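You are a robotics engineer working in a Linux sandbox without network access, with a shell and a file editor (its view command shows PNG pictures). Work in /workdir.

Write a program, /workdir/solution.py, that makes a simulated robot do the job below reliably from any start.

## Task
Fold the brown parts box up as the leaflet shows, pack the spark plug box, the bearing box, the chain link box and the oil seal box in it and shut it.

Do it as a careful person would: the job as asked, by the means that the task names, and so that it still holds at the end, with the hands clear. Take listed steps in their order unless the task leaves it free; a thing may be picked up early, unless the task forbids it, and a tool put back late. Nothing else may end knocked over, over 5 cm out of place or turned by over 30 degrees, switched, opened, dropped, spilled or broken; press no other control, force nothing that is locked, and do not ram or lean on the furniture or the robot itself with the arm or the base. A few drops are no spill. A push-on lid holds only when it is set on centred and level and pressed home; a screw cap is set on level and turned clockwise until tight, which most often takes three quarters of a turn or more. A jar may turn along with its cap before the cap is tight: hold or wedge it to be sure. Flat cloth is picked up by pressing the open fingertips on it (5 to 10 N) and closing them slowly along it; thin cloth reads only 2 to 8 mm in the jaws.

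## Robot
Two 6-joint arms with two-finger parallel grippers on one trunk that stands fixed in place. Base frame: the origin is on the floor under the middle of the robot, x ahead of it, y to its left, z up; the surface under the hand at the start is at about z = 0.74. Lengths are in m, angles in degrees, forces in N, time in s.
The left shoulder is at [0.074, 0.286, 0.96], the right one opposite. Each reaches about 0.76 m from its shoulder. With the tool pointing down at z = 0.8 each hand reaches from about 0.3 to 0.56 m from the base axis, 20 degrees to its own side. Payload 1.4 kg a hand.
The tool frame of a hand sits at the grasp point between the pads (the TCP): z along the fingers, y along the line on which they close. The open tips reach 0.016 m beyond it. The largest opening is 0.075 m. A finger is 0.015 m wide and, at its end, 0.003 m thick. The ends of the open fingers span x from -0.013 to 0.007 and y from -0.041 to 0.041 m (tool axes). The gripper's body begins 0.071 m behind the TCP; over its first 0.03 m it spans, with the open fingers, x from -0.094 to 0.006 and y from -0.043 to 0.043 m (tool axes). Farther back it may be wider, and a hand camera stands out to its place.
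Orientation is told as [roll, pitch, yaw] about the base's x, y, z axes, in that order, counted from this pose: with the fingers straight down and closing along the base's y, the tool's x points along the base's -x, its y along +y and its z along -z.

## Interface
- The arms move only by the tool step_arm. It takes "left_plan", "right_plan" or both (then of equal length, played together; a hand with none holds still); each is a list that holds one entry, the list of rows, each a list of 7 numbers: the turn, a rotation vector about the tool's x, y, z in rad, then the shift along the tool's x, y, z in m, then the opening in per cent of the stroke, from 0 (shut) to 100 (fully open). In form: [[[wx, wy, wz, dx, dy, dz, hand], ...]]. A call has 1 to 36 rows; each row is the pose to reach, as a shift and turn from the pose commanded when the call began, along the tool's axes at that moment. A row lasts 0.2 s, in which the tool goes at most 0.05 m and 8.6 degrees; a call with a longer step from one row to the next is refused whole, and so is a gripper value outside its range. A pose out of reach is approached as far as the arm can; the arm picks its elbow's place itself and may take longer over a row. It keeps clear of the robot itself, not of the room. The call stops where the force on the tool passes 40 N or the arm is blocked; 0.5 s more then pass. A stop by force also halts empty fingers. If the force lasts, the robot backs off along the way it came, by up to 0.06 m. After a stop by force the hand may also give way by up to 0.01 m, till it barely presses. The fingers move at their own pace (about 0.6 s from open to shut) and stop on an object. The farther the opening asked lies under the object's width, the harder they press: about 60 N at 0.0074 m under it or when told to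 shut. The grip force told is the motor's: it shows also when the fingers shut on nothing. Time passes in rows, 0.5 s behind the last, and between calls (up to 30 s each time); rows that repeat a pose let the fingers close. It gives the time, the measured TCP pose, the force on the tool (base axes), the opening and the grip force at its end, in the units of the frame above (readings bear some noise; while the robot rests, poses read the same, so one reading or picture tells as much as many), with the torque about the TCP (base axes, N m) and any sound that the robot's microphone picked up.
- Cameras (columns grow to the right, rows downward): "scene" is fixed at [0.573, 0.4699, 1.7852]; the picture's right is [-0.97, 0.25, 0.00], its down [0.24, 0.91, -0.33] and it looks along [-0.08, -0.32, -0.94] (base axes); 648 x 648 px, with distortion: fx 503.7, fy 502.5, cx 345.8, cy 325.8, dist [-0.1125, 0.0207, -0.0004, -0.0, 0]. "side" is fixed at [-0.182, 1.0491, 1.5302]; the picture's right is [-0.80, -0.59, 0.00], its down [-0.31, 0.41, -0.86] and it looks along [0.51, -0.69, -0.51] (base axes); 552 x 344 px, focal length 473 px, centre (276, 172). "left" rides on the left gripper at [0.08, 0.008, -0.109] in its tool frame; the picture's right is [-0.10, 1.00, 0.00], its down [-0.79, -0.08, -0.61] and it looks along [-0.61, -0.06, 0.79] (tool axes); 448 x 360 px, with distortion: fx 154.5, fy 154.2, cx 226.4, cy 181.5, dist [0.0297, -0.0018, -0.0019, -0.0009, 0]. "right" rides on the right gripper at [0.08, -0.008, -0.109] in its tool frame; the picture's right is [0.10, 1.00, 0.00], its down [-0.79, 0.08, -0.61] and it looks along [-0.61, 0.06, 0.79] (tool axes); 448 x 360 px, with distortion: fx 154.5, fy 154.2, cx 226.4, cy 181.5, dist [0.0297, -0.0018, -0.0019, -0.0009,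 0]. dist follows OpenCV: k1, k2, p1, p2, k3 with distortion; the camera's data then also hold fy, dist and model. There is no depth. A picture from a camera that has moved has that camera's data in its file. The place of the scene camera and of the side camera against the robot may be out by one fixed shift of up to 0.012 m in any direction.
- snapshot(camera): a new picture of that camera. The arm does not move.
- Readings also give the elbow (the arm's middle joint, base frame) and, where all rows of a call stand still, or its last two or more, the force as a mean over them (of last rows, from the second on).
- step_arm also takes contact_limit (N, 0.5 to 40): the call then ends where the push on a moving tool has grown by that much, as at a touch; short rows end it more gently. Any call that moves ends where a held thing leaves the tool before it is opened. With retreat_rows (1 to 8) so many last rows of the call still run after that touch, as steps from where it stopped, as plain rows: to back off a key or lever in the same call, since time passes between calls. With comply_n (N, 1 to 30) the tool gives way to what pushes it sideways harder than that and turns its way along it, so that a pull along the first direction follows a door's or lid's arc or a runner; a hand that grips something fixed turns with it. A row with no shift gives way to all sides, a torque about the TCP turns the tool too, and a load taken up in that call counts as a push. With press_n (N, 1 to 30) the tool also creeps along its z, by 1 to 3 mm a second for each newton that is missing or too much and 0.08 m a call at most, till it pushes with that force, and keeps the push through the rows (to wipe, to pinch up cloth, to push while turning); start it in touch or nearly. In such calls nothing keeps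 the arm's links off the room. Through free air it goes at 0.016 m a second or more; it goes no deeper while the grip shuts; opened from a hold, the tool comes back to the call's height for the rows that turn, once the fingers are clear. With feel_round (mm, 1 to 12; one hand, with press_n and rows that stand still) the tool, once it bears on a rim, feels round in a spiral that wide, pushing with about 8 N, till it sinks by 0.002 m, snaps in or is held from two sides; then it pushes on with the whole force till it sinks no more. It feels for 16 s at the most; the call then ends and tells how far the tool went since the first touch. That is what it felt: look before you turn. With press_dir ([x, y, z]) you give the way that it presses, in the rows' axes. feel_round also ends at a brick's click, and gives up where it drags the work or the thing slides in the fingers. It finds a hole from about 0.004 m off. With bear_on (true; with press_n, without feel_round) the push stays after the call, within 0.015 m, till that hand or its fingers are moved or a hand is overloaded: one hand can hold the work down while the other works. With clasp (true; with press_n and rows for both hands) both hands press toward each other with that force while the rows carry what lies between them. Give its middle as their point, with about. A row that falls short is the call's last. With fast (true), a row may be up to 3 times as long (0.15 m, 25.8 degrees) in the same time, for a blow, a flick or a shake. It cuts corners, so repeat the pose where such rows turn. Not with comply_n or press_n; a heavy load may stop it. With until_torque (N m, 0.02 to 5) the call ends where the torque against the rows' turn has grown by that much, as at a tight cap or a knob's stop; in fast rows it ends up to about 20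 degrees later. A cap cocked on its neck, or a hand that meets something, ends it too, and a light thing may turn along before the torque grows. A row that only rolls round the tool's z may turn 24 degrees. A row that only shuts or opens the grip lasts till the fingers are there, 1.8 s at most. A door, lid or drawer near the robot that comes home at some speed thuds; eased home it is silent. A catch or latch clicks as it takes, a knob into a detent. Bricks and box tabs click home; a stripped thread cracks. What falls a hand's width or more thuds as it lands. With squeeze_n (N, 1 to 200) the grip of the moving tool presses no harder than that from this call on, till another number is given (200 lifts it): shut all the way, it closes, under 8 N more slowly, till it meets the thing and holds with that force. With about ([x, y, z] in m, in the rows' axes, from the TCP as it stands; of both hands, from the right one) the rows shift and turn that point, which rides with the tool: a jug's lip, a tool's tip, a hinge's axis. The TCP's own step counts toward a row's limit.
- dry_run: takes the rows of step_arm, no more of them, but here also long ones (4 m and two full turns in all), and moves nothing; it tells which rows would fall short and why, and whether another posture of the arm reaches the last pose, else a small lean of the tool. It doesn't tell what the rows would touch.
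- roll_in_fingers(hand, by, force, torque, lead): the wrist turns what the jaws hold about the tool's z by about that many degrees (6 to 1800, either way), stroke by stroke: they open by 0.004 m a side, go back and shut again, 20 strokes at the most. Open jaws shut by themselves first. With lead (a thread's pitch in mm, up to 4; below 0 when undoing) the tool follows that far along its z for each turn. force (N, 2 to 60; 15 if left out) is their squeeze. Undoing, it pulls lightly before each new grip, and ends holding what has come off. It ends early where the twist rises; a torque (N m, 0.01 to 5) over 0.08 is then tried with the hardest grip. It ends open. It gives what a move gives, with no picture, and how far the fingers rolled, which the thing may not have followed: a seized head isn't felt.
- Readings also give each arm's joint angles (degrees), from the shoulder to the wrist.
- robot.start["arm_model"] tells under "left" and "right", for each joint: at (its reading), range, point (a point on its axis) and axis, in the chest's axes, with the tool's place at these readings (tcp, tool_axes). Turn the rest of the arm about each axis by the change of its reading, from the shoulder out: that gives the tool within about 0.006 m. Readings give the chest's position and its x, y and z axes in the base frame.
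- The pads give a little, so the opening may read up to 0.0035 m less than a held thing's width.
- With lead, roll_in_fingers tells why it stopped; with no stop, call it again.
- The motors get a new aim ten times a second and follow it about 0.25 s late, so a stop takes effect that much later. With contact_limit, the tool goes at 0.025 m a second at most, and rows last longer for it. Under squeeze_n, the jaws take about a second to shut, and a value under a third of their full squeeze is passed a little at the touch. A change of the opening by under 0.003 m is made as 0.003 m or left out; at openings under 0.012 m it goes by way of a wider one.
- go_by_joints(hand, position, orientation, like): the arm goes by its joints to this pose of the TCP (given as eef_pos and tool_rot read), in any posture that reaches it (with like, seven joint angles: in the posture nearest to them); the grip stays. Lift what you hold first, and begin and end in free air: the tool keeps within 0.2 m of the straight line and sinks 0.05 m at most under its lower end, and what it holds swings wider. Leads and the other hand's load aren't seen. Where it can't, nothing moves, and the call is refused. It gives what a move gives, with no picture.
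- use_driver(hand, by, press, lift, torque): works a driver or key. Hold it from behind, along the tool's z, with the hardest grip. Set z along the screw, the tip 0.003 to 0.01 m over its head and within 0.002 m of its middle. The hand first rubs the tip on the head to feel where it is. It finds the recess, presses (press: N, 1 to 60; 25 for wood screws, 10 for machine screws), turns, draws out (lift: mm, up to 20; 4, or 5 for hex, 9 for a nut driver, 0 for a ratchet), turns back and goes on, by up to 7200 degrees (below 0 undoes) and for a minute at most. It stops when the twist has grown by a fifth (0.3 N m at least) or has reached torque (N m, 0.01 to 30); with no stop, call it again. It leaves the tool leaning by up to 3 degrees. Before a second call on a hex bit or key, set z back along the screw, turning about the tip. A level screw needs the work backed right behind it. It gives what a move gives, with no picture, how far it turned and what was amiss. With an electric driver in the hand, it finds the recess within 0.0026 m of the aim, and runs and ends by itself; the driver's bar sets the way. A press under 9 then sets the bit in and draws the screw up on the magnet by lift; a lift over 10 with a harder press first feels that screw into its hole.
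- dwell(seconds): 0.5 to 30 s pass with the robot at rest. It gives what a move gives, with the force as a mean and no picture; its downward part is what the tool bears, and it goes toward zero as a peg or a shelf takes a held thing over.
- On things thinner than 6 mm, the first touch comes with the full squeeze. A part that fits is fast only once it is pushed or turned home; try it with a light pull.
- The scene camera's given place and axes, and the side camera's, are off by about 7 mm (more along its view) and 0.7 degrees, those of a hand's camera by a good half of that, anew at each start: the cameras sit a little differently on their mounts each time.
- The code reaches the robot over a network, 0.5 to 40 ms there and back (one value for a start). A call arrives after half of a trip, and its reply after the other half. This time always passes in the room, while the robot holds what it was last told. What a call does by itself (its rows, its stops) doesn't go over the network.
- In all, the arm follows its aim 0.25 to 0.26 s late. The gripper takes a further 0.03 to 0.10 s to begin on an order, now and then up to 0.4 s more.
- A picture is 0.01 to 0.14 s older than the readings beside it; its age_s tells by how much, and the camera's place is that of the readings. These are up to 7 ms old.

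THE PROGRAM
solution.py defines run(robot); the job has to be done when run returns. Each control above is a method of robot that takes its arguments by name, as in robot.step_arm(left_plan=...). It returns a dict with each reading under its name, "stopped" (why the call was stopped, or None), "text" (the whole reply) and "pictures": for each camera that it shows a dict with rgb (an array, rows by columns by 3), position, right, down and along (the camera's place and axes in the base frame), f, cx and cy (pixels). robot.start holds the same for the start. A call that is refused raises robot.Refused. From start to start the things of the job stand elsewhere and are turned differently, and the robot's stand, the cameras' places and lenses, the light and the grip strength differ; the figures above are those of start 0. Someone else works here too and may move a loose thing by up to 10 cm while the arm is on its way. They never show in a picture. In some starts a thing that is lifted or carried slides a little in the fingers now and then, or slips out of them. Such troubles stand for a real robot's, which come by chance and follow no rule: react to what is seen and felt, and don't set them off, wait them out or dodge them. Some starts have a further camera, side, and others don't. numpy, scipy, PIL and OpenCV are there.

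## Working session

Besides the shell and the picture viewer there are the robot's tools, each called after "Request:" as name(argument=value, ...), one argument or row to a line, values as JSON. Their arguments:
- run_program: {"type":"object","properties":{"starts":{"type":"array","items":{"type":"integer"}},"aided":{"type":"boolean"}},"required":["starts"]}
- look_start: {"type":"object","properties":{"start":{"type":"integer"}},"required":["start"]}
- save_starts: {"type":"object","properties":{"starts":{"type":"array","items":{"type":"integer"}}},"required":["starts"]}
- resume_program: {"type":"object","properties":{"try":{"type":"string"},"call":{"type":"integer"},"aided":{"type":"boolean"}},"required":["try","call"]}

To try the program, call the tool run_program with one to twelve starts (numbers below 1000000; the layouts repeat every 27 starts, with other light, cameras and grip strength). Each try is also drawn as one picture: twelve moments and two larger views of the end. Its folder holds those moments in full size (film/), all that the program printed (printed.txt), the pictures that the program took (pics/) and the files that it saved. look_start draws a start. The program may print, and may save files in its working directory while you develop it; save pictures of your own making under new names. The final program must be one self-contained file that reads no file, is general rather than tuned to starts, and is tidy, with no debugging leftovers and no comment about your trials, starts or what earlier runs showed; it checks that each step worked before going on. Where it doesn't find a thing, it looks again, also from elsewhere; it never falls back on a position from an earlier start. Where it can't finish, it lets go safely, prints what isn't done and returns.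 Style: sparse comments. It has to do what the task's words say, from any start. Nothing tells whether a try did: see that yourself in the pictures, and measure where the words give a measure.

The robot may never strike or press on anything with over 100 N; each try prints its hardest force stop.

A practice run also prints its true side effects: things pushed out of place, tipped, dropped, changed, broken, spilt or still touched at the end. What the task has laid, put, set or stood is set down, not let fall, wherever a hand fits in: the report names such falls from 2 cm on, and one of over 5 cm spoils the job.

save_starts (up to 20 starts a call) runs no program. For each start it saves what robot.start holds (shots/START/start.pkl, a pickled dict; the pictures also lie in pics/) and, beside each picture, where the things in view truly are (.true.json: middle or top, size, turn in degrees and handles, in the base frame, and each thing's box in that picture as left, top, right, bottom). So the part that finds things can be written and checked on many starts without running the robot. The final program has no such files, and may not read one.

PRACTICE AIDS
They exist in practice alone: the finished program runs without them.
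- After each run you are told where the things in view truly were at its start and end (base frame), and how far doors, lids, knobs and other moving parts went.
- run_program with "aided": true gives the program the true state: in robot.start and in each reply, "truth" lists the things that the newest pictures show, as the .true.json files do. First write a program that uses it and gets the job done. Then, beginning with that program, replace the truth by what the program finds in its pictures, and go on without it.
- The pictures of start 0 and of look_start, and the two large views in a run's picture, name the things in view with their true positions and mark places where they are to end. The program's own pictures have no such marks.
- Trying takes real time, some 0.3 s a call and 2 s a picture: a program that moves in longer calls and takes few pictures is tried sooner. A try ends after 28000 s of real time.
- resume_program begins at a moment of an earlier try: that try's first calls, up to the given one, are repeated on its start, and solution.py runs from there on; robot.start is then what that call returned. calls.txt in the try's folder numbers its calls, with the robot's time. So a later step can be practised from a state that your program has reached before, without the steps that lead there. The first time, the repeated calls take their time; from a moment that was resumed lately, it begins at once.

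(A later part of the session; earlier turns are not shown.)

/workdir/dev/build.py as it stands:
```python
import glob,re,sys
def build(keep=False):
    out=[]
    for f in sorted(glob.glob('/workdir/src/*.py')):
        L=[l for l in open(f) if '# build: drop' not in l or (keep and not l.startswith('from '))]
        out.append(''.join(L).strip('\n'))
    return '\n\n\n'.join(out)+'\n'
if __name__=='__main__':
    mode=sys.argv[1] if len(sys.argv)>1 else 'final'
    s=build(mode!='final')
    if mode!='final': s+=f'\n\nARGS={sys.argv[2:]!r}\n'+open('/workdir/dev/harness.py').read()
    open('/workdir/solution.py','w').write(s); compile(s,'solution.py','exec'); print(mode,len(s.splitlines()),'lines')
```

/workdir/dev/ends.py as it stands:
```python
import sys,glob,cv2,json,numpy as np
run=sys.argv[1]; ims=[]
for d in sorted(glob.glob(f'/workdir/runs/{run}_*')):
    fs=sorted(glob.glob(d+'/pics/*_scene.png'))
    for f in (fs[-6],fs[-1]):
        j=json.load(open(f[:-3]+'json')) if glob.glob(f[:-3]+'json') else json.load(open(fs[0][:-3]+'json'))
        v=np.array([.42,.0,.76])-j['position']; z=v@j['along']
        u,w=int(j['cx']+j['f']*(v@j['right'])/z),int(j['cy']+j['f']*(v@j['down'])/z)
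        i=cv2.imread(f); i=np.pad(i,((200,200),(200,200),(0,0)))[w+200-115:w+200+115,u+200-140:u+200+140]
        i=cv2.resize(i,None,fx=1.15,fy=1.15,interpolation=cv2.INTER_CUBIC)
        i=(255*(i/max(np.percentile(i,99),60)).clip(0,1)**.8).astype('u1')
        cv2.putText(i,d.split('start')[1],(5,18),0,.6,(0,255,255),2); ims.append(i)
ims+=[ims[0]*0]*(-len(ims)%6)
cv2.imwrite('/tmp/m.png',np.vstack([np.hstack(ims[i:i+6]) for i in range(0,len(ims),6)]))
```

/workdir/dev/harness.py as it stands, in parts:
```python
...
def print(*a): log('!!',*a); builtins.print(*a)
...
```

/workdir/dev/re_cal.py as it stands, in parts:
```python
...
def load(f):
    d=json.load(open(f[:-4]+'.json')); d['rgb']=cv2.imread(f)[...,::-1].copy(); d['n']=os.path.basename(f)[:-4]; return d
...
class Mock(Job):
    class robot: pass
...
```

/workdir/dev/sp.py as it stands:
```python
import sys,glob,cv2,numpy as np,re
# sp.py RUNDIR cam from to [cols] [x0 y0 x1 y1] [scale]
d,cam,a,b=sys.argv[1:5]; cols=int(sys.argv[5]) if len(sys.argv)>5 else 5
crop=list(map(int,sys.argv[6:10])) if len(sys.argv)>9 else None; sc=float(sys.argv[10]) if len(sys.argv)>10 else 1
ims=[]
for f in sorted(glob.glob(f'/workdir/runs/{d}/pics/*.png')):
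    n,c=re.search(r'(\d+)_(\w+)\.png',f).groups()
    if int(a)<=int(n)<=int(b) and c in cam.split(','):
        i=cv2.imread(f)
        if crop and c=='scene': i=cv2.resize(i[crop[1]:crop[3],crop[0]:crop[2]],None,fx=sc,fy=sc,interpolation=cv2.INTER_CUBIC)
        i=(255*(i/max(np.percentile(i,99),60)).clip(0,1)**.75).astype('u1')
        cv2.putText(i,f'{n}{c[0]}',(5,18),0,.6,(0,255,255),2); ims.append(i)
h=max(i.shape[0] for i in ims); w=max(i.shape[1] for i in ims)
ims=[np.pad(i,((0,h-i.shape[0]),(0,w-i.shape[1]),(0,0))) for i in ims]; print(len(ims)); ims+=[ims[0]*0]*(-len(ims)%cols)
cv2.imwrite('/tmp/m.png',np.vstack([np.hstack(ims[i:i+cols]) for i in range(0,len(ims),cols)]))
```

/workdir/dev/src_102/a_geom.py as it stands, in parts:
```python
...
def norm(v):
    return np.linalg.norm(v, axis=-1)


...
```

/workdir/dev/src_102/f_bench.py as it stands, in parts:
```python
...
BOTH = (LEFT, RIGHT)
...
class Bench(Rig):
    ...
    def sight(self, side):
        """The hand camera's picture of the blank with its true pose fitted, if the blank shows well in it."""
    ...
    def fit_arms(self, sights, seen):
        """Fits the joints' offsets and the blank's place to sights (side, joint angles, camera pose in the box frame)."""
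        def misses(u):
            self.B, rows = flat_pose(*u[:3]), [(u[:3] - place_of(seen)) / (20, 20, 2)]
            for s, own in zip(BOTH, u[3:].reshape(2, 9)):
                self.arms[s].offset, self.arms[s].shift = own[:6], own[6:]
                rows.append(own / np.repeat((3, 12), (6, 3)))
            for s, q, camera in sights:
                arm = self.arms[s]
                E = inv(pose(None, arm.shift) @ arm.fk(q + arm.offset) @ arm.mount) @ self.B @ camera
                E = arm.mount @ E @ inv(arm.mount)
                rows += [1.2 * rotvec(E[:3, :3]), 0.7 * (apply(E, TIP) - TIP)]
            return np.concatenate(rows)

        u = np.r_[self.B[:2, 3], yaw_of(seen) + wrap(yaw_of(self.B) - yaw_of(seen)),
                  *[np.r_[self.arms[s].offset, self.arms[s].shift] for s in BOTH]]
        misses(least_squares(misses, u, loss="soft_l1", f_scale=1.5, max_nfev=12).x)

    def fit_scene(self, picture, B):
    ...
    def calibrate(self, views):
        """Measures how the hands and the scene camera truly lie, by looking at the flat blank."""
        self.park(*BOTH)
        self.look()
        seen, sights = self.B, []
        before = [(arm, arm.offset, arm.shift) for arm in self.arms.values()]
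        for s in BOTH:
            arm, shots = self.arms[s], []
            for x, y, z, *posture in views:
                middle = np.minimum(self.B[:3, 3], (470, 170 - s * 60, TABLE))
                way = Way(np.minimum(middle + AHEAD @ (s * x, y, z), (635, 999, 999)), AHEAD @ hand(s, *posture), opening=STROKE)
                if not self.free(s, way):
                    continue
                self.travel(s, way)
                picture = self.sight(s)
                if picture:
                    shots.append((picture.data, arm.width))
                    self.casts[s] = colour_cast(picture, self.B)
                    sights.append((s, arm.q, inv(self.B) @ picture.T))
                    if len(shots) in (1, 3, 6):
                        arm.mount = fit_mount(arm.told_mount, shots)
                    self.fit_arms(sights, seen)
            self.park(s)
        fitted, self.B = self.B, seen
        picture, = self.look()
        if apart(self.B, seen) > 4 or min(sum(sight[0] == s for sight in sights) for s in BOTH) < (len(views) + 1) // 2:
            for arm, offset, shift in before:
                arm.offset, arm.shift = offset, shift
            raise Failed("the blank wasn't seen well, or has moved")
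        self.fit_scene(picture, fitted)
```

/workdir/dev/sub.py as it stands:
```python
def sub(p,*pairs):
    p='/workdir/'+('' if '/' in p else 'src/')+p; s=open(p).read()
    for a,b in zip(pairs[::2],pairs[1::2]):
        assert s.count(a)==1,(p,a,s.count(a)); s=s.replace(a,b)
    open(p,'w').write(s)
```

```bash
cd /workdir && time OMP_NUM_THREADS=1 OPENBLAS_NUM_THREADS=1 python dev/re_cal.py 100_ 102_ 104_ > /tmp/cal.txt; grep -A25 start155 /tmp/cal.txt | cut -c1-170; python - <<'E'
import pickle,numpy as np
for run,o,R in pickle.load(open('/tmp/cal.pkl','rb')):
    print(run,*[f"| {ok} n={sum(r[2] for r in res)}/{len(res)} max {max(r[0] for r in res if r[2]):.1f}deg {max(r[1] for r in res if r[2]):.0f}mm tips {np.linalg.norm(tips,axis=1).round()}" for ok,res,tips in R])
E
```

```text
104_start155
   007_left   ok n= 99 clear=0.63 change [  0  -1  -1  -7 -13  -3]             res 0.5deg 2mm   final clear 0.63
   010_left   ok n= 99 clear=0.66 change [ 1 -1  1 -1 -5  0]                   res 0.7deg 2mm   final clear 0.63
   012_left   -- n= 79 clear=0.64 change [ 0  0  0 -1  1  1]                   res 0.7deg 2mm   final clear 0.61
   016_right  ok n=123 clear=0.59 change [-1 -2  0 -3  2  5]                   res 0.7deg 1mm   final clear 0.56
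   019_right  ok n=151 clear=0.59 change [ 0  1 -1  5 -1  0]                   res 0.7deg 3mm   final clear 0.57
   021_right  ok n=117 clear=0.58 change [ 0  0  0 -5  0 -1]                   res 0.3deg 1mm   final clear 0.56
  calib ok [ 0.5 -0.6  0.2 -0.5  1.  -0. ] [-2. -6. -1.] [-0.7 -1.4  2.5 -1.1  0.7 -1.8] [-3.  2. -2.] tips [ 1. -6.  2.] [-2. -9. -3.] box [476.4 197.4  -4.8]
   102_left   ok n= 97 clear=0.66 change [ 0  0  0  0  2 -1]                   res 0.1deg 1mm   final clear 0.64
   104_left   ok n=115 clear=0.64 change [ 0  0  0 -1  3  0]                   res 0.3deg 3mm   final clear 0.60
   107_left   ok n= 96 clear=0.64 change [ 0 -1  0  0 -3  1]                   res 0.4deg 2mm   final clear 0.57
   109_left   ok n=105 clear=0.64 change [ 0  0  0  0  1 -2]                   res 0.5deg 1mm   final clear 0.60
   111_left   ok n=111 clear=0.64 change [ 0  0  1  0 -2 -2]                   res 0.5deg 2mm   final clear 0.63
   113_left   ok n= 87 clear=0.57 change [ 0  0  0  0 -3 -1]                   res 0.3deg 1mm   final clear 0.57
   116_left   ok n= 85 clear=0.58 change [ 0 -1  0 -1  0  0]                   res 0.6deg 1mm   final clear 0.55
   118_left   ok n= 81 clear=0.64 change [ 0  0  0 -1  0 -2]                   res 0.6deg 1mm   final clear 0.61
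   122_right  ok n=125 clear=0.63 change [-1 -1  1  6 -4 -1]                   res 0.4deg 2mm   final clear 0.61
   124_right  ok n=148 clear=0.58 change [-1  0 -1 -4 -1 -1]                   res 0.6deg 3mm   final clear 0.32
   126_right  ok n=116 clear=0.62 change [0 0 1 2 0 0]                         res 1.1deg 3mm   final clear 0.42
   129_right  ok n=130 clear=0.62 change [ 0  0  0 -4  4  0]                   res 0.4deg 1mm   final clear 0.58
   131_right  ok n=137 clear=0.59 change [0 0 0 0 2 3]                         res 0.5deg 2mm   final clear 0.57
   133_right  ok n=152 clear=0.63 change [ 0 -1  0 -1  2 -1]                   res 0.5deg 2mm   final clear 0.60
   135_right  ok n=146 clear=0.61 change [-1 -1  0 -3 -3  1]                   res 1.1deg 2mm   final clear 0.48
   138_right  ok n=121 clear=0.62 change [0 0 0 2 0 3]                         res 0.2deg 3mm   final clear 0.60
  calib ok [ 0.5 -0.2  0.3 -1.5  0.9  0.1] [-1. -1.  2.] [-0.2  0.1  0.7 -0.9  1.3 -1. ] [0. 1. 4.] tips [ 3. -3.  1.] [ 3. -5. -1.] box [455.3 157.8 -85.3]
104_start156
100_start124 | ok n=6/6 max 1.5deg 3mm tips [11. 11.] | ok n=14/16 max 1.5deg 4mm tips [10.  5.]
100_start125 | ok n=6/6 max 0.7deg 1mm tips [4. 9.] | ok n=14/16 max 0.6deg 3mm tips [ 2. 10.]
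100_start126 | ok n=6/6 max 0.6deg 2mm tips [13. 11.] | ok n=15/16 max 1.3deg 7mm tips [14.  9.]
100_start127 | ok n=6/6 max 0.7deg 4mm tips [ 9. 19.] | ok n=14/16 max 1.2deg 11mm tips [ 8. 16.]
100_start128 | ok n=6/6 max 0.6deg 3mm tips [3. 6.] | ok n=16/16 max 1.0deg 4mm tips [3. 5.]
100_start129 | ok n=5/6 max 1.4deg 4mm tips [ 5. 18.] | ok n=11/16 max 0.5deg 5mm tips [ 6. 16.]
100_start130 | ok n=6/6 max 0.7deg 2mm tips [ 6. 10.] | ok n=16/16 max 0.7deg 3mm tips [ 5. 10.]
100_start131 | ok n=6/6 max 0.6deg 2mm tips [7. 8.] | ok n=15/15 max 0.7deg 6mm tips [13. 13.]
100_start132 | ok n=6/6 max 0.5deg 1mm tips [ 4. 10.] | ok n=16/16 max 0.8deg 3mm tips [5. 9.]
100_start133 | ok n=6/6 max 0.5deg 2mm tips [13. 13.] | ok n=15/16 max 1.0deg 5mm tips [15. 15.]
100_start134 | ok n=6/6 max 0.6deg 2mm tips [12. 16.] | ok n=16/16 max 0.7deg 4mm tips [10.  9.]
100_start135 | ok n=6/6 max 0.4deg 1mm tips [15. 20.] | ok n=15/16 max 0.6deg 4mm tips [ 9. 14.]
102_start136 | ok n=6/6 max 0.4deg 2mm tips [ 8. 11.] | ok n=14/15 max 0.9deg 3mm tips [11. 15.]
102_start137 | ok n=6/6 max 0.6deg 2mm tips [7. 5.] | ok n=15/16 max 0.7deg 4mm tips [2. 4.]
102_start138 | ok n=6/6 max 0.8deg 2mm tips [11. 20.] | ok n=14/15 max 1.2deg 4mm tips [ 6. 14.]
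102_start139 | ok n=6/6 max 0.5deg 3mm tips [7. 4.] | ok n=15/16 max 0.9deg 5mm tips [10.  8.]
102_start140 | ok n=6/6 max 0.7deg 2mm tips [ 7. 11.] | ok n=15/15 max 0.7deg 4mm tips [ 6. 11.]
102_start141 | ok n=6/6 max 1.4deg 2mm tips [11.  8.] | ok n=15/16 max 1.4deg 5mm tips [9. 3.]
102_start142 | ok n=6/6 max 0.5deg 2mm tips [4. 1.] | ok n=16/16 max 0.6deg 4mm tips [8. 7.]
102_start143 | ok n=6/6 max 1.3deg 1mm tips [4. 6.] | ok n=15/16 max 1.6deg 6mm tips [1. 7.]
102_start144 | ok n=6/6 max 0.6deg 1mm tips [4. 3.] | ok n=15/16 max 1.0deg 4mm tips [4. 1.]
102_start145 | ok n=6/6 max 0.7deg 1mm tips [9. 8.] | ok n=14/16 max 0.6deg 3mm tips [8. 9.]
102_start146 | ok n=6/6 max 1.0deg 3mm tips [ 5. 16.] | ok n=14/16 max 0.6deg 5mm tips [ 9. 14.]
102_start147 | ok n=6/6 max 1.2deg 2mm tips [8. 8.] | ok n=14/16 max 1.4deg 5mm tips [11. 10.]
104_start148 | ok n=6/6 max 1.1deg 3mm tips [5. 4.] | ok n=15/16 max 0.8deg 3mm tips [3. 3.]
104_start149 | ok n=5/6 max 0.8deg 4mm tips [14.  9.] | ok n=14/16 max 0.6deg 6mm tips [12. 11.]
104_start150 | ok n=6/6 max 0.6deg 3mm tips [7. 4.] | ok n=14/16 max 0.8deg 3mm tips [7. 5.]
104_start151 | ok n=6/6 max 0.5deg 3mm tips [11.  9.] | ok n=15/16 max 0.9deg 3mm tips [9. 6.]
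104_start152 | ok n=6/6 max 0.9deg 2mm tips [5. 9.] | ok n=14/16 max 0.6deg 4mm tips [ 4. 11.]
104_start153 | ok n=6/6 max 0.5deg 2mm tips [ 9. 12.] | ok n=14/16 max 1.3deg 3mm tips [11.  9.]
104_start154 | ok n=6/6 max 0.6deg 4mm tips [ 9. 19.] | ok n=16/16 max 1.1deg 13mm tips [ 9. 16.]
104_start155 | ok n=5/6 max 0.7deg 3mm tips [7. 9.] | ok n=16/16 max 1.1deg 3mm tips [4. 6.]
104_start156 | ok n=5/6 max 1.1deg 3mm tips [ 8. 17.] | ok n=13/16 max 2.3deg 6mm tips [ 6. 15.]
104_start157 | ok n=6/6 max 0.9deg 2mm tips [6. 8.] | ok n=16/16 max 0.7deg 3mm tips [4. 9.]
104_start171 | ok n=6/6 max 0.5deg 2mm tips [6. 5.] | ok n=14/16 max 1.3deg 3mm tips [4. 3.]
104_start172 | ok n=6/6 max 0.7deg 1mm tips [3. 7.] | ok n=14/16 max 0.8deg 4mm tips [ 7. 10.]
real	5m45.661s
user	10m39.106s
sys	0m11.066s
```

```bash
cd /workdir && PYTHONPATH=dev python - <<'E'
from sub import sub
sub('f_bench.py',
'''        """Fits the joints' offsets and the blank's place to sights (side, joint angles, camera pose in the box frame)."""
''',
'''        """Fits the joints' offsets and the blank's place to sights (side, joint angles, camera pose in the box frame).

        Gives how many sights of each side agree with the fit.
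        """
''',
'''        misses(least_squares(misses, u, loss="soft_l1", f_scale=1.5, max_nfev=12).x)
''',
'''        left = misses(least_squares(misses, u, loss="soft_l1", f_scale=1.5, max_nfev=12).x)[len(u):].reshape(-1, 6)
        return Counter(sight[0] for sight, miss in zip(sights, norm(left)) if miss < 4.5)
''',
'''        seen, sights = self.B, []
''',
'''        seen, sights, agreed = self.B, [], Counter()
''',
'''                    self.fit_arms(sights, seen)
''',
'''                    agreed = self.fit_arms(sights, seen)
''',
'''min(sum(sight[0] == s for sight in sights) for s in BOTH) < (len(views) + 1) // 2:''',
'''min(agreed[s] for s in BOTH) < (len(views) + 1) // 2:''')
E
grep -v 'goal\[' runs/105_start151/log.txt | cut -c1-200 | head -24; sed -n '/LAY THE/,/FOLD THE LEFT/p' runs/105_start151/log.txt | grep 'goal\[' | sed 's/ dq\[[^]]*\] aim\[[^]]*\]//g' | cut -c1-200 | head -40; python dev/sp.py 104_start151 scene 4 80 5 100 100 600 480 0.8; sed -n 19,62p runs/104_start151/calls.txt | tr '\n' ';'
```

```text
0 t=0 cpu=2 FIND THE BLANK
 4 calibrate box(452,253,-173) err(1,-11,-0.7) m 48
 19 calibrate box(451,253,-173) err(1,-11,-0.7) m 47
  calib [-0.  -0.9  2.4  0.1  2.1 -1.4] [ 4. -2.  5.] [ 0.  -1.2  2.4 -0.5  0.1  0.5] [-2.  3.  1.] box(446,247,-172) err(7,-6,0.1) items 4
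19 t=36 cpu=8 LAY THE BLANK READY
   place [460.  40. -90.] 3.4s
 24 stay box(447,247,-172) err(7,-6,0.0) m 30 21 34 [-1  0  0] [-1  2 -1]
 37 drag box(454,158,-132) err(4,-7,1.3) m 23 21 26 [-1  0  1] [ 2 -1  1]
   place [460.  40. -90.] 3.5s
 42 stay box(454,160,-133) err(2,-9,0.1) m 32 29 28 [-1 -1  0] [2 2 0]
 54 drag box(460,54,-97) err(-4,-8,0.1) m 28 24 25 [-3 -2 -1] [ 1 -1  1]
 57 calibrate box(460,53,-97) err(-3,-9,0.2) m 54
   no sight 88 1
   no sight 90 1
 92 calibrate box(460,53,-97) err(-3,-9,0.2) m 54
  calib [ 0.6  0.1  0.1  1.3  2.4 -1. ] [-1.  2.  0.] [ 0.7 -0.5  0.5  0.2  0.5  1.4] [-1. -2. -2.] box(463,54,-97) err(-5,-5,0.1) items 4
92 t=142 cpu=30 FOLD THE LEFT SIDE
 96 stay box(463,54,-97) err(-5,-6,0.0) m 44 26 [1 1 1]
 100 hold box(463,55,-97) err(-4,-5,0.0) m 35 24 [1 1 1]
 107 fold_side box(463,55,-97) err(-5,-5,-0.0) Ls=15/18 m 30 18 15 [1 3 1] [ 1 -2  3]
 113 fold_side box(463,56,-97) err(-4,-5,0.3) Ls=86/86 Lfe=-38/-38 Lbe=-36/-38 m 57 33 [0 0 0]
113 t=177 cpu=34 FOLD THE RIGHT SIDE
 117 stay box(463,56,-97) err(-4,-5,0.2) Ls=86/86 Lfe=-38/-38 Lbe=-36/-38 m 35 16 [1 2 1]
 121 hold box(463,56,-97) err(-4,-5,0.3) Ls=86/86 Lfe=-38/-38 Lbe=-36/-38 m 40 22 [1 2 1]
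      20 l goal[ -62.7 -102.3   63. ] tip[ -61.7 -103.    62.8] F[8. 1. 1.] w0.0
      21 r goal[ 62.7 102.3  63. ] tip[ 63.1 101.3  64.6] F[9. 8. 0.] w0.0
      25 l goal[ -62.4 -103.1    3. ] tip[ -59.2 -102.1    4.7] F[ 5. -1. 16.] w0.0 r goal[ 62.8 101.7   3. ] tip[ 67.6 100.2   3.8] F[-3. -1. 17.] w0.0
      26 l goal[-47.3 -91.7   4.7] tip[-51.6 -90.3   6.2] F[-5. -5. 11.] w0.0 r goal[ 51.4 126.    3.8] tip[ 53.9 122.5   5.4] F[-3. -8.  8.] w0.0
      27 l goal[-35.  -81.5   4.7] tip[-41.4 -78.4   6. ] F[-5. -4. 10.] w0.0 r goal[ 41.1 145.4   3.8] tip[ 40.2 145.1   4.9] F[-5. -9.  8.] w0.0
      28 l goal[-22.2 -70.1   4.7] tip[-28.5 -65.6   5.7] F[-4. -3.  8.] w0.0 r goal[ 30.3 163.7   3.8] tip[ 27.4 166.3   5.2] F[ 2. -4.  8.] w0.0
      29 l goal[ -9.2 -57.5   4.7] tip[-16.5 -52.5   5.7] F[-6. -5. 12.] w0.0 r goal[ 19.3 180.7   3.8] tip[ 18.9 183.2   4.1] F[10.  0.  9.] w0.0
      30 l goal[  3.6 -55.2   4.7] tip[ -7.3 -50.    5.2] F[-7. -2. 12.] w0.0 r goal[  5.3 185.1   3.8] tip[ 10.1 188.6   4.6] F[12.  2. 11.] w0.0
      31 l goal[ 15.4 -49.8   4.7] tip[  6.1 -43.4   5.2] F[-8. -3. 12.] w0.0 r goal[ -7.3 189.5   3.8] tip[ -3.  194.4   4.8] F[12.  3.  9.] w0.0
      32 l goal[ 27.2 -43.2   4.7] tip[ 22.1 -34.7   4.3] F[-8. -4. 13.] w0.0 r goal[-19.9 192.7   3.8] tip[-16.8 200.5   4.2] F[13.  5. 10.] w0.0
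      33 l goal[ 39.1 -24.4   4.7] tip[ 36.7 -12.3   6.2] F[-5. -6. 11.] w0.0 r goal[-29.5 206.8   3.8] tip[-30.4 218.1   3.9] F[11.  4. 12.] w0.0
      34 l goal[ 36.7 -27.6  74.7] tip[ 36.3 -28.7  74.6] F[ 1.  1. -5.] w0.0 r goal[-26.9 203.8  73.8] tip[-28.  204.6  74.8] F[ 2.  2. -2.] w0.0
      38 l goal[-112.1  -42.7   63. ] tip[-112.5  -43.5   62.1] F[ 7. -7.  1.] w0.0
      39 r goal[112.1  42.7  63. ] tip[113.4  43.4  61.9] F[-10.   2.  -2.] w0.0
      43 l goal[-109.8  -44.     3. ] tip[-109.7  -46.1    4.5] F[-4.  1. 17.] w0.0 r goal[112.6  46.2   3. ] tip[115.   46.5   2.7] F[ 8.  0. 16.] w0.0
      44 l goal[-96.6 -52.1   4.5] tip[-101.2  -47.9    5. ] F[-7.  3. 12.] w0.0 r goal[111.7  66.8   2.7] tip[114.7  64.2   3.2] F[ 7. -6. 12.] w0.0
      45 l goal[-85.5 -57.1   4.5] tip[-91.  -50.2   5.4] F[-7.  3. 11.] w0.0 r goal[109.5  82.8   2.7] tip[113.4  83.1   2.9] F[ 8. -6. 10.] w0.0
      46 l goal[-73.3 -61.4   4.5] tip[-77.8 -53.    4.9] F[-8.  2. 13.] w0.0 r goal[106.2  98.    2.7] tip[110.5 101.2   3. ] F[ 9. -5. 11.] w0.0
      47 l goal[-52.8 -56.4   4.5] tip[-50.9 -48.4   5.8] F[-9. -0. 12.] w0.0 r goal[110.9 119.3   2.7] tip[114.3 124.8   3. ] F[ 8. -4. 13.] w0.0
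      48 l goal[-31.6 -52.3   4.5] tip[-23.9 -43.5   6.4] F[-9. -1. 10.] w0.0 r goal[113.2 139.7   2.7] tip[116.3 145.    2.9] F[ 8. -5. 11.] w0.0
      49 l goal[ -2.5 -39.8   4.5] tip[  4.2 -33.4   6.6] F[-5. -0.  8.] w0.0 r goal[123.  165.6   2.7] tip[123.2 165.3   3.3] F[ 0. -5.  8.] w0.0
      50 l goal[ 34.7 -19.7   4.5] tip[ 40.7 -14.3   6.9] F[-5.  0.  9.] w0.0 r goal[139.  197.3   2.7] tip[137.5 196.6   3.4] F[-1. -2.  6.] w0.0
      51 l goal[ 31.2 -21.6  74.5] tip[ 28.8 -18.3  73.6] F[-0. -0. -3.] w0.0 r goal[137.3 193.7  72.7] tip[133.2 193.4  72.3] F[-1. -0. -3.] w0.0
      55 l goal[-267.5 -254.3  210. ] tip[-266.5 -253.8  210.8] F[-1.  3.  2.] w0.0
      56 r goal[ 427.4 -170.1  210. ] tip[ 428.  -168.6  210.5] F[-1.  5.  2.] w0.0
      58 l goal[-32.2  16.3 120. ] tip[-32.7  15.7 121.6] F[-2. -9. -0.] w74.7
      60 l goal[ -2.3  19.9 110. ] tip[ -2.3  18.6 109.2] F[ 2.  9. -1.] w74.7
      62 l goal[-24.5  37.4 100. ] tip[-24.4  37.7 100.5] F[-0. -0.  4.] w74.7
      64 l goal[-47.7  65.   80. ] tip[-45.5  65.7  80.7] F[-2. -8.  0.] w74.7
      66 l goal[-22.3 108.2  80. ] tip[-22.2 110.5  81.6] F[ -2. -12.  -0.] w74.7
      68 l goal[ 1.1 -9.9 80. ] tip[ 2.6 -9.3 78.4] F[ 5.  9. -1.] w74.7
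      70 l goal[-29.8  -3.4  80. ] tip[-30.4  -4.8  78.3] F[ 1.  8. -2.] w74.7
      72 l goal[-59.6 167.3  70. ] tip[-61.  166.4  71.8] F[  0. -15.   2.] w74.7
      74 l goal[-268.6 -256.4  210. ] tip[-268.9 -258.2  209.5] F[-1.  4.  2.] w74.7
      75 r goal[ 27.5  23.4 120. ] tip[ 26.   23.9 121.2] F[ 8. -8. -1.] w75.0
      77 r goal[ -2.3  19.9 110. ] tip[ -1.7  18.8 108.8] F[-8. 10. -1.] w75.0
      79 r goal[ 15.2  42.1 100. ] tip[17.3 40.4 97.5] F[-5.  7. -2.] w75.0
      81 r goal[31.3 74.3 80. ] tip[30.6 74.5 81.1] F[ 8. -9. -1.] w75.0
      83 r goal[ -3.4 110.4  80. ] tip[ -2.3 112.1  81. ] F[ 2. -4.  1.] w75.0
      85 r goal[  1.2 -10.   80. ] tip[ -0.3 -10.9  79.7] F[-9.  8. -0.] w75.0
8
19 35.1 s snapshot;20 42.2 s step_arm;21 46.4 s step_arm;22 46.5 s snapshot;23 46.6 s snapshot;24 46.6 s snapshot;25 48.8 s step_arm;26 49.7 s step_arm;27 50.7 s step_arm;28 51.6 s step_arm;29 52.6 s step_arm;30 53.4 s step_arm;31 54.2 s step_arm;32 55.0 s step_arm;33 56.1 s step_arm;34 58.3 s step_arm;35 58.3 s snapshot;36 58.4 s snapshot;37 58.5 s snapshot;38 63.8 s step_arm;39 65.5 s step_arm;40 65.5 s snapshot;41 65.6 s snapshot;42 65.6 s snapshot;43 67.8 s step_arm;44 68.7 s step_arm;45 69.6 s step_arm;46 70.3 s step_arm;47 71.3 s step_arm;48 72.2 s step_arm;49 72.9 s step_arm;50 74.9 s step_arm;51 75.6 s step_arm;52 77.3 s step_arm;53 78.1 s step_arm;54 81.4 s step_arm;55 83.7 s step_arm;56 84.4 s go_by_joints;57 85.2 s go_by_joints;58 85.2 s snapshot;59 88.6 s step_arm;60 88.6 s snapshot;61 91.8 s step_arm;62 95.6 s step_arm;
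```

View /tmp/m.png

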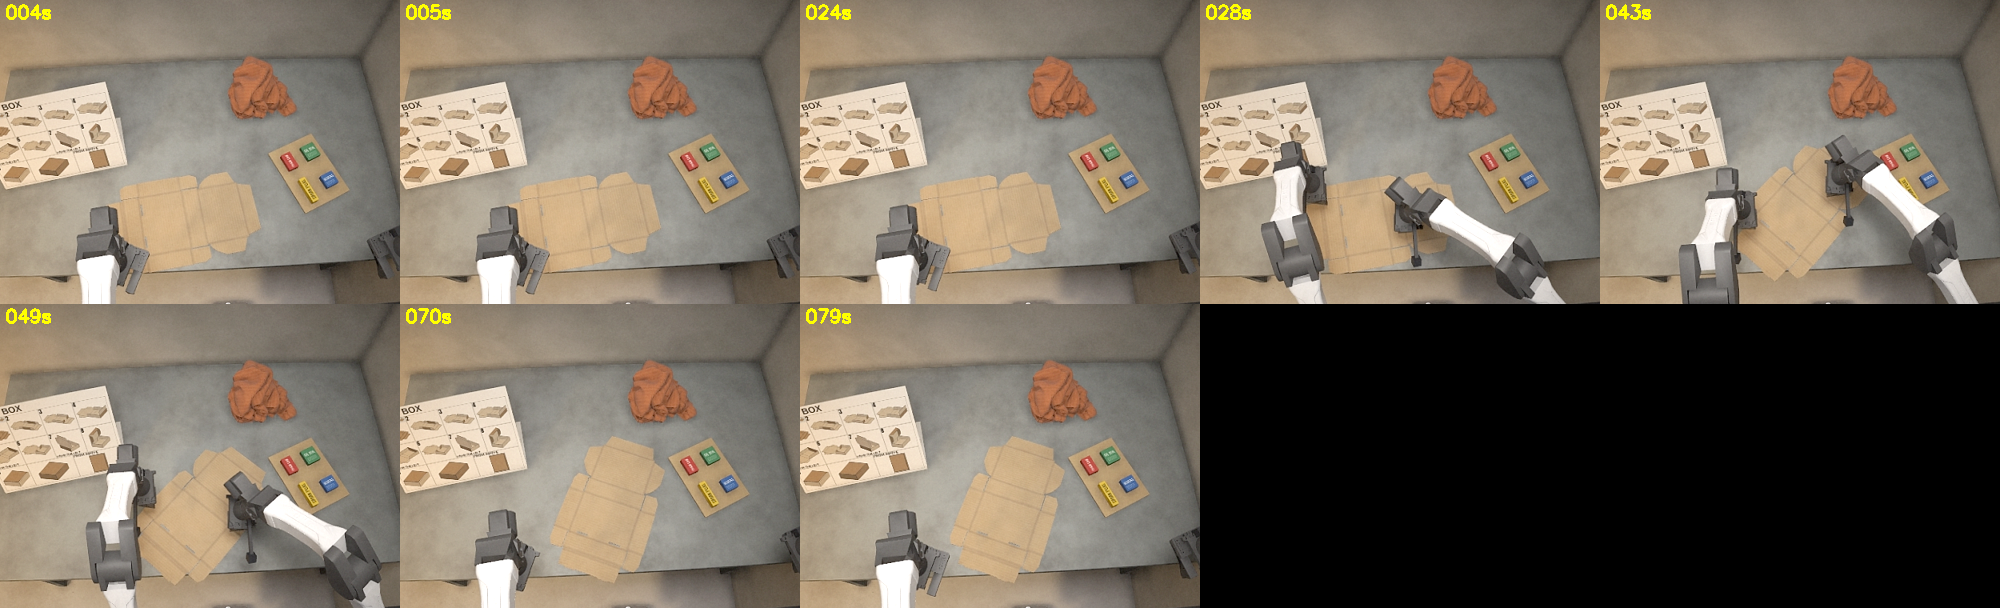

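```bash
cd /workdir && cat > solution.py <<'E'
def run(robot):
    print("\n".join(l for l in robot.start["text"].splitlines() if "chest" not in l and "elbow" not in l))
    robot.snapshot(camera="left")
    robot.snapshot(camera="scene")
E
```

```text
(no output)
```

Request:
resume_program(
  try="104_start151",
  call=49,
)

```text
start 151: the program ran to its end; ended at 73 s after 2 calls; force stops 1, the hardest at 40 N; side effects: pk box right side is still touched; picture: runs/109_start151/film.png
truly, at the start (base frame, m): brown parts box middle [0.454, 0.242, 0.741], turned -172.0 degrees; spark plug box middle [0.535, -0.229, 0.76], turned -66.0 degrees; brown parts box inside top [0.454, 0.24, 0.743], turned -172.0 degrees; bearing box middle [0.569, -0.307, 0.758], turned -66.0 degrees; chain link box middle [0.641, -0.183, 0.758], turned -66.0 degrees; oil seal box middle [0.675, -0.26, 0.757], turned -66.0 degrees; brown parts box right back ear middle [0.346, 0.13, 0.741], turned to 0.0 degrees (shut 90.0, open 0.0); brown parts box right lid wing middle [0.37, 0.036, 0.741], turned to 0.0 degrees (shut 90.0, open 0.0); brown parts box right side middle [0.333, 0.225, 0.741], turned to 0.0 degrees (shut 90.0, open 0.0); brown parts box back wall middle [0.467, 0.146, 0.741], turned to -0.0 degrees (shut 90.0, open 0.0); brown parts box lid middle [0.48, 0.054, 0.741], turned to 0.0 degrees (shut 90.0, open 0.0); brown parts box lid flap middle [0.492, -0.032, 0.741], turned to 0.0 degrees (shut 90.0, open 0.0); brown parts box right front ear middle [0.32, 0.322, 0.741], turned to -0.0 degrees (shut 90.0, open 0.0); brown parts box left lid wing middle [0.59, 0.066, 0.741], turned to 0.0 degrees (shut 90.0, open 0.0); brown parts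 box left back ear middle [0.588, 0.163, 0.741], turned to 0.0 degrees (shut 90.0, open 0.0); brown parts box front wall middle [0.441, 0.338, 0.741], turned to -0.0 degrees (shut 90.0, open 0.0)
truly, at the end (base frame, m): brown parts box middle [0.469, 0.112, 0.742], turned -112.0 degrees; spark plug box middle [0.535, -0.229, 0.76], turned -66.0 degrees; brown parts box inside top [0.471, 0.111, 0.743], turned -112.0 degrees; bearing box middle [0.569, -0.307, 0.758], turned -66.0 degrees; chain link box middle [0.641, -0.183, 0.758], turned -66.0 degrees; oil seal box middle [0.675, -0.26, 0.757], turned -66.0 degrees; brown parts box right back ear middle [0.513, -0.038, 0.742], turned to 0.1 degrees (shut 90.0, open 0.0); brown parts box left front ear middle [0.425, 0.262, 0.742], turned to 0.0 degrees (shut 90.0, open 0.0); brown parts box left side middle [0.515, 0.225, 0.742], turned to 0.0 degrees (shut 90.0, open 0.0); brown parts box right side middle [0.423, -0.001, 0.741], turned to -0.0 degrees (shut 90.0, open 0.0); brown parts box front wall middle [0.379, 0.148, 0.742], turned to 0.0 degrees (shut 90.0, open 0.0); brown parts box back wall middle [0.559, 0.075, 0.742], turned to 0.0 degrees (shut 90.0, open 0.0); brown parts box wall top middle [0.352, 0.159, 0.742], turned to 0.2 degrees (shut 90.0, open 0.0); brown parts box right lid wing middle [0.605, -0.064, 0.742], turned to 0.0 degrees (shut 90.0, open 0.0); brown parts box inner wall middle [0.326, 0.17, 0.742], turned to -0.0 degrees (shut 90.0, open 0.0); brown parts box left back ear middle [0.605, 0.188, 0.742], turned to 0.1 degrees (shut 90.0, open 0.0)
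truly, parts that move: brown parts box right back ear turns from 90 (shut) to 0 (open) degrees: 0 at the start, 0 to 0.1 on the way, 0.1 at the end; brown parts box right lid wing turns from 90 (shut) to 0 (open) degrees: 0 at the start, 0 to 0 on the way, 0 at the end; brown parts box right side turns from 90 (shut) to 0 (open) degrees: 0 at the start, 0 to 0 on the way, -0 at the end; brown parts box back wall turns from 90 (shut) to 0 (open) degrees: -0 at the start, -0 to -0 on the way, 0 at the end; brown parts box lid turns from 90 (shut) to 0 (open) degrees: 0 at the start, 0 to 0 on the way, 0 at the end; brown parts box lid flap turns from 90 (shut) to 0 (open) degrees: 0 at the start, 0 to 0 on the way, 0 at the end; brown parts box right front ear turns from 90 (shut) to 0 (open) degrees: -0 at the start, -0 to 0.1 on the way, 0.1 at the end; brown parts box left lid wing turns from 90 (shut) to 0 (open) degrees: 0 at the start, 0 to 0 on the way, 0 at the end
clock: 72.9
left_eef_pos: [0.4608, 0.2223, 0.7633]
left_tool_rot: [-20.5, -11.3, 4.5]
left_force: [-6.6, -0.9, 2.0]
left_mean force: [-6.79, -0.3, 2.26]
left_wrist_torque: [-0.04, -0.04, 0.04]
left_width: 0.0
left_finger_force: 0.1
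left_joint angles: [2.6, 41.9, 0.0, 101.1, 23.1, 71.1, 7.4]
right_eef_pos: [0.4788, -0.0145, 0.7604]
right_tool_rot: [15.4, -9.9, -1.9]
right_force: [7.3, 2.7, 3.4]
right_mean force: [7.72, 2.7, 3.76]
right_wrist_torque: [-0.01, 0.08, 0.04]
right_width: 0.0
right_finger_force: 41.2
right_joint angles: [29.1, 58.1, 0.0, 69.6, 35.9, 81.9, 30.9]
left joints allow a turn about the tool's z of: [130.0, -110.0]
right joints allow a turn about the tool's z of: [80.0, -150.0]
stops so far: 1, the hardest at 40 N
```

Request:
resume_program(
  try="104_start151",
  call=50,
)

```text
start 151: the program ran to its end; ended at 75 s after 2 calls; force stops 0; side effects: none; picture: runs/110_start151/film.png
truly, at the start (base frame, m): brown parts box middle [0.454, 0.242, 0.741], turned -172.0 degrees; spark plug box middle [0.535, -0.229, 0.76], turned -66.0 degrees; brown parts box inside top [0.454, 0.24, 0.743], turned -172.0 degrees; bearing box middle [0.569, -0.307, 0.758], turned -66.0 degrees; chain link box middle [0.641, -0.183, 0.758], turned -66.0 degrees; oil seal box middle [0.675, -0.26, 0.757], turned -66.0 degrees; brown parts box right back ear middle [0.346, 0.13, 0.741], turned to 0.0 degrees (shut 90.0, open 0.0); brown parts box right lid wing middle [0.37, 0.036, 0.741], turned to 0.0 degrees (shut 90.0, open 0.0); brown parts box right side middle [0.333, 0.225, 0.741], turned to 0.0 degrees (shut 90.0, open 0.0); brown parts box back wall middle [0.467, 0.146, 0.741], turned to -0.0 degrees (shut 90.0, open 0.0); brown parts box lid middle [0.48, 0.054, 0.741], turned to 0.0 degrees (shut 90.0, open 0.0); brown parts box lid flap middle [0.492, -0.032, 0.741], turned to 0.0 degrees (shut 90.0, open 0.0); brown parts box right front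 ear middle [0.32, 0.322, 0.741], turned to -0.0 degrees (shut 90.0, open 0.0); brown parts box left lid wing middle [0.59, 0.066, 0.741], turned to 0.0 degrees (shut 90.0, open 0.0); brown parts box left back ear middle [0.588, 0.163, 0.741], turned to 0.0 degrees (shut 90.0, open 0.0); brown parts box front wall middle [0.441, 0.338, 0.741], turned to -0.0 degrees (shut 90.0, open 0.0)
truly, at the end (base frame, m): brown parts box middle [0.469, 0.112, 0.742], turned -112.0 degrees; spark plug box middle [0.535, -0.229, 0.76], turned -66.0 degrees; brown parts box inside top [0.47, 0.111, 0.743], turned -112.0 degrees; bearing box middle [0.569, -0.307, 0.758], turned -66.0 degrees; chain link box middle [0.641, -0.183, 0.758], turned -66.0 degrees; oil seal box middle [0.675, -0.26, 0.757], turned -66.0 degrees; brown parts box left front ear middle [0.425, 0.261, 0.742], turned to 0.0 degrees (shut 90.0, open 0.0); brown parts box left side middle [0.515, 0.225, 0.742], turned to 0.0 degrees (shut 90.0, open 0.0); brown parts box front wall middle [0.379, 0.148, 0.742], turned to 0.0 degrees (shut 90.0, open 0.0); brown parts box right back ear middle [0.512, -0.038, 0.742], turned to 0.1 degrees (shut 90.0, open 0.0); brown parts box right side middle [0.423, -0.001, 0.741], turned to -0.0 degrees (shut 90.0, open 0.0); brown parts box wall top middle [0.352, 0.159, 0.742], turned to 0.2 degrees (shut 90.0, open 0.0); brown parts box inner wall middle [0.326, 0.17, 0.742], turned to -0.0 degrees (shut 90.0, open 0.0); brown parts box left back ear middle [0.605, 0.188, 0.742], turned to 0.1 degrees (shut 90.0, open 0.0); brown parts box back wall middle [0.559, 0.075, 0.741], turned to -0.0 degrees (shut 90.0, open 0.0); brown parts box right lid wing middle [0.605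, -0.064, 0.742], turned to 0.0 degrees (shut 90.0, open 0.0)
truly, parts that move: brown parts box right back ear turns from 90 (shut) to 0 (open) degrees: 0 at the start, 0 to 0.1 on the way, 0.1 at the end; brown parts box right lid wing turns from 90 (shut) to 0 (open) degrees: 0 at the start, 0 to 0 on the way, 0 at the end; brown parts box right side turns from 90 (shut) to 0 (open) degrees: 0 at the start, 0 to 0 on the way, -0 at the end; brown parts box back wall turns from 90 (shut) to 0 (open) degrees: -0 at the start, -0 to -0 on the way, -0 at the end; brown parts box lid turns from 90 (shut) to 0 (open) degrees: 0 at the start, 0 to 0 on the way, 0 at the end; brown parts box lid flap turns from 90 (shut) to 0 (open) degrees: 0 at the start, 0 to 0 on the way, 0 at the end; brown parts box right front ear turns from 90 (shut) to 0 (open) degrees: -0 at the start, -0 to -0 on the way, -0 at the end; brown parts box left lid wing turns from 90 (shut) to 0 (open) degrees: 0 at the start, 0 to 0 on the way, 0 at the end
clock: 74.9
left_eef_pos: [0.4606, 0.2219, 0.7632]
left_tool_rot: [-20.5, -11.3, 4.5]
left_force: [-4.5, -0.8, 2.0]
left_wrist_torque: [-0.08, -0.05, 0.04]
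left_width: 0.0
left_finger_force: 0.1
left_joint angles: [2.7, 41.9, 0.0, 101.2, 23.1, 71.1, 7.4]
right_eef_pos: [0.4692, -0.0257, 0.8472]
right_tool_rot: [15.1, -9.6, -1.8]
right_force: [-0.9, 0.2, -3.6]
right_wrist_torque: [0.03, -0.06, -0.06]
right_width: 0.0
right_finger_force: 41.2
right_joint angles: [28.5, 47.9, 0.0, 68.0, 48.2, 81.7, 30.2]
right joints allow a turn about the tool's z of: [90.0, -150.0]
stops so far: 1, the hardest at 40 N
```

```bash
cd /workdir && python dev/build.py && cp solution.py dev/final_111.py && python dev/ends.py 104 && OMP_NUM_THREADS=1 OPENBLAS_NUM_THREADS=1 python dev/re_cal.py 104_start155 104_start156 100_start127 100_start129 | grep 'calib\|start' | cut -c1-40
```

```text
final 1905 lines
104_start155
  calib ok [ 0.5 -0.6  0.2 -0.5  1.  -0.
  calib ok [ 0.5 -0.2  0.3 -1.5  0.9  0.
104_start156
  calib ok [-0.9 -0.6  0.6  0.1 -1.3  4.
  calib ok [ 0.  -0.1  0.2 -0.4 -1.6  4.
100_start127
  calib ok [-1.  -1.6  2.1 -2.4  1.   0.
  calib ok [ 0.3 -0.3  0.7 -2.8  2.   2.
100_start129
  calib ok [-1.  -0.3  0.2  0.3 -2.1  2.
  calib ok [ 0.3 -0.2  0.2 -0.3 -1.7  4.
```

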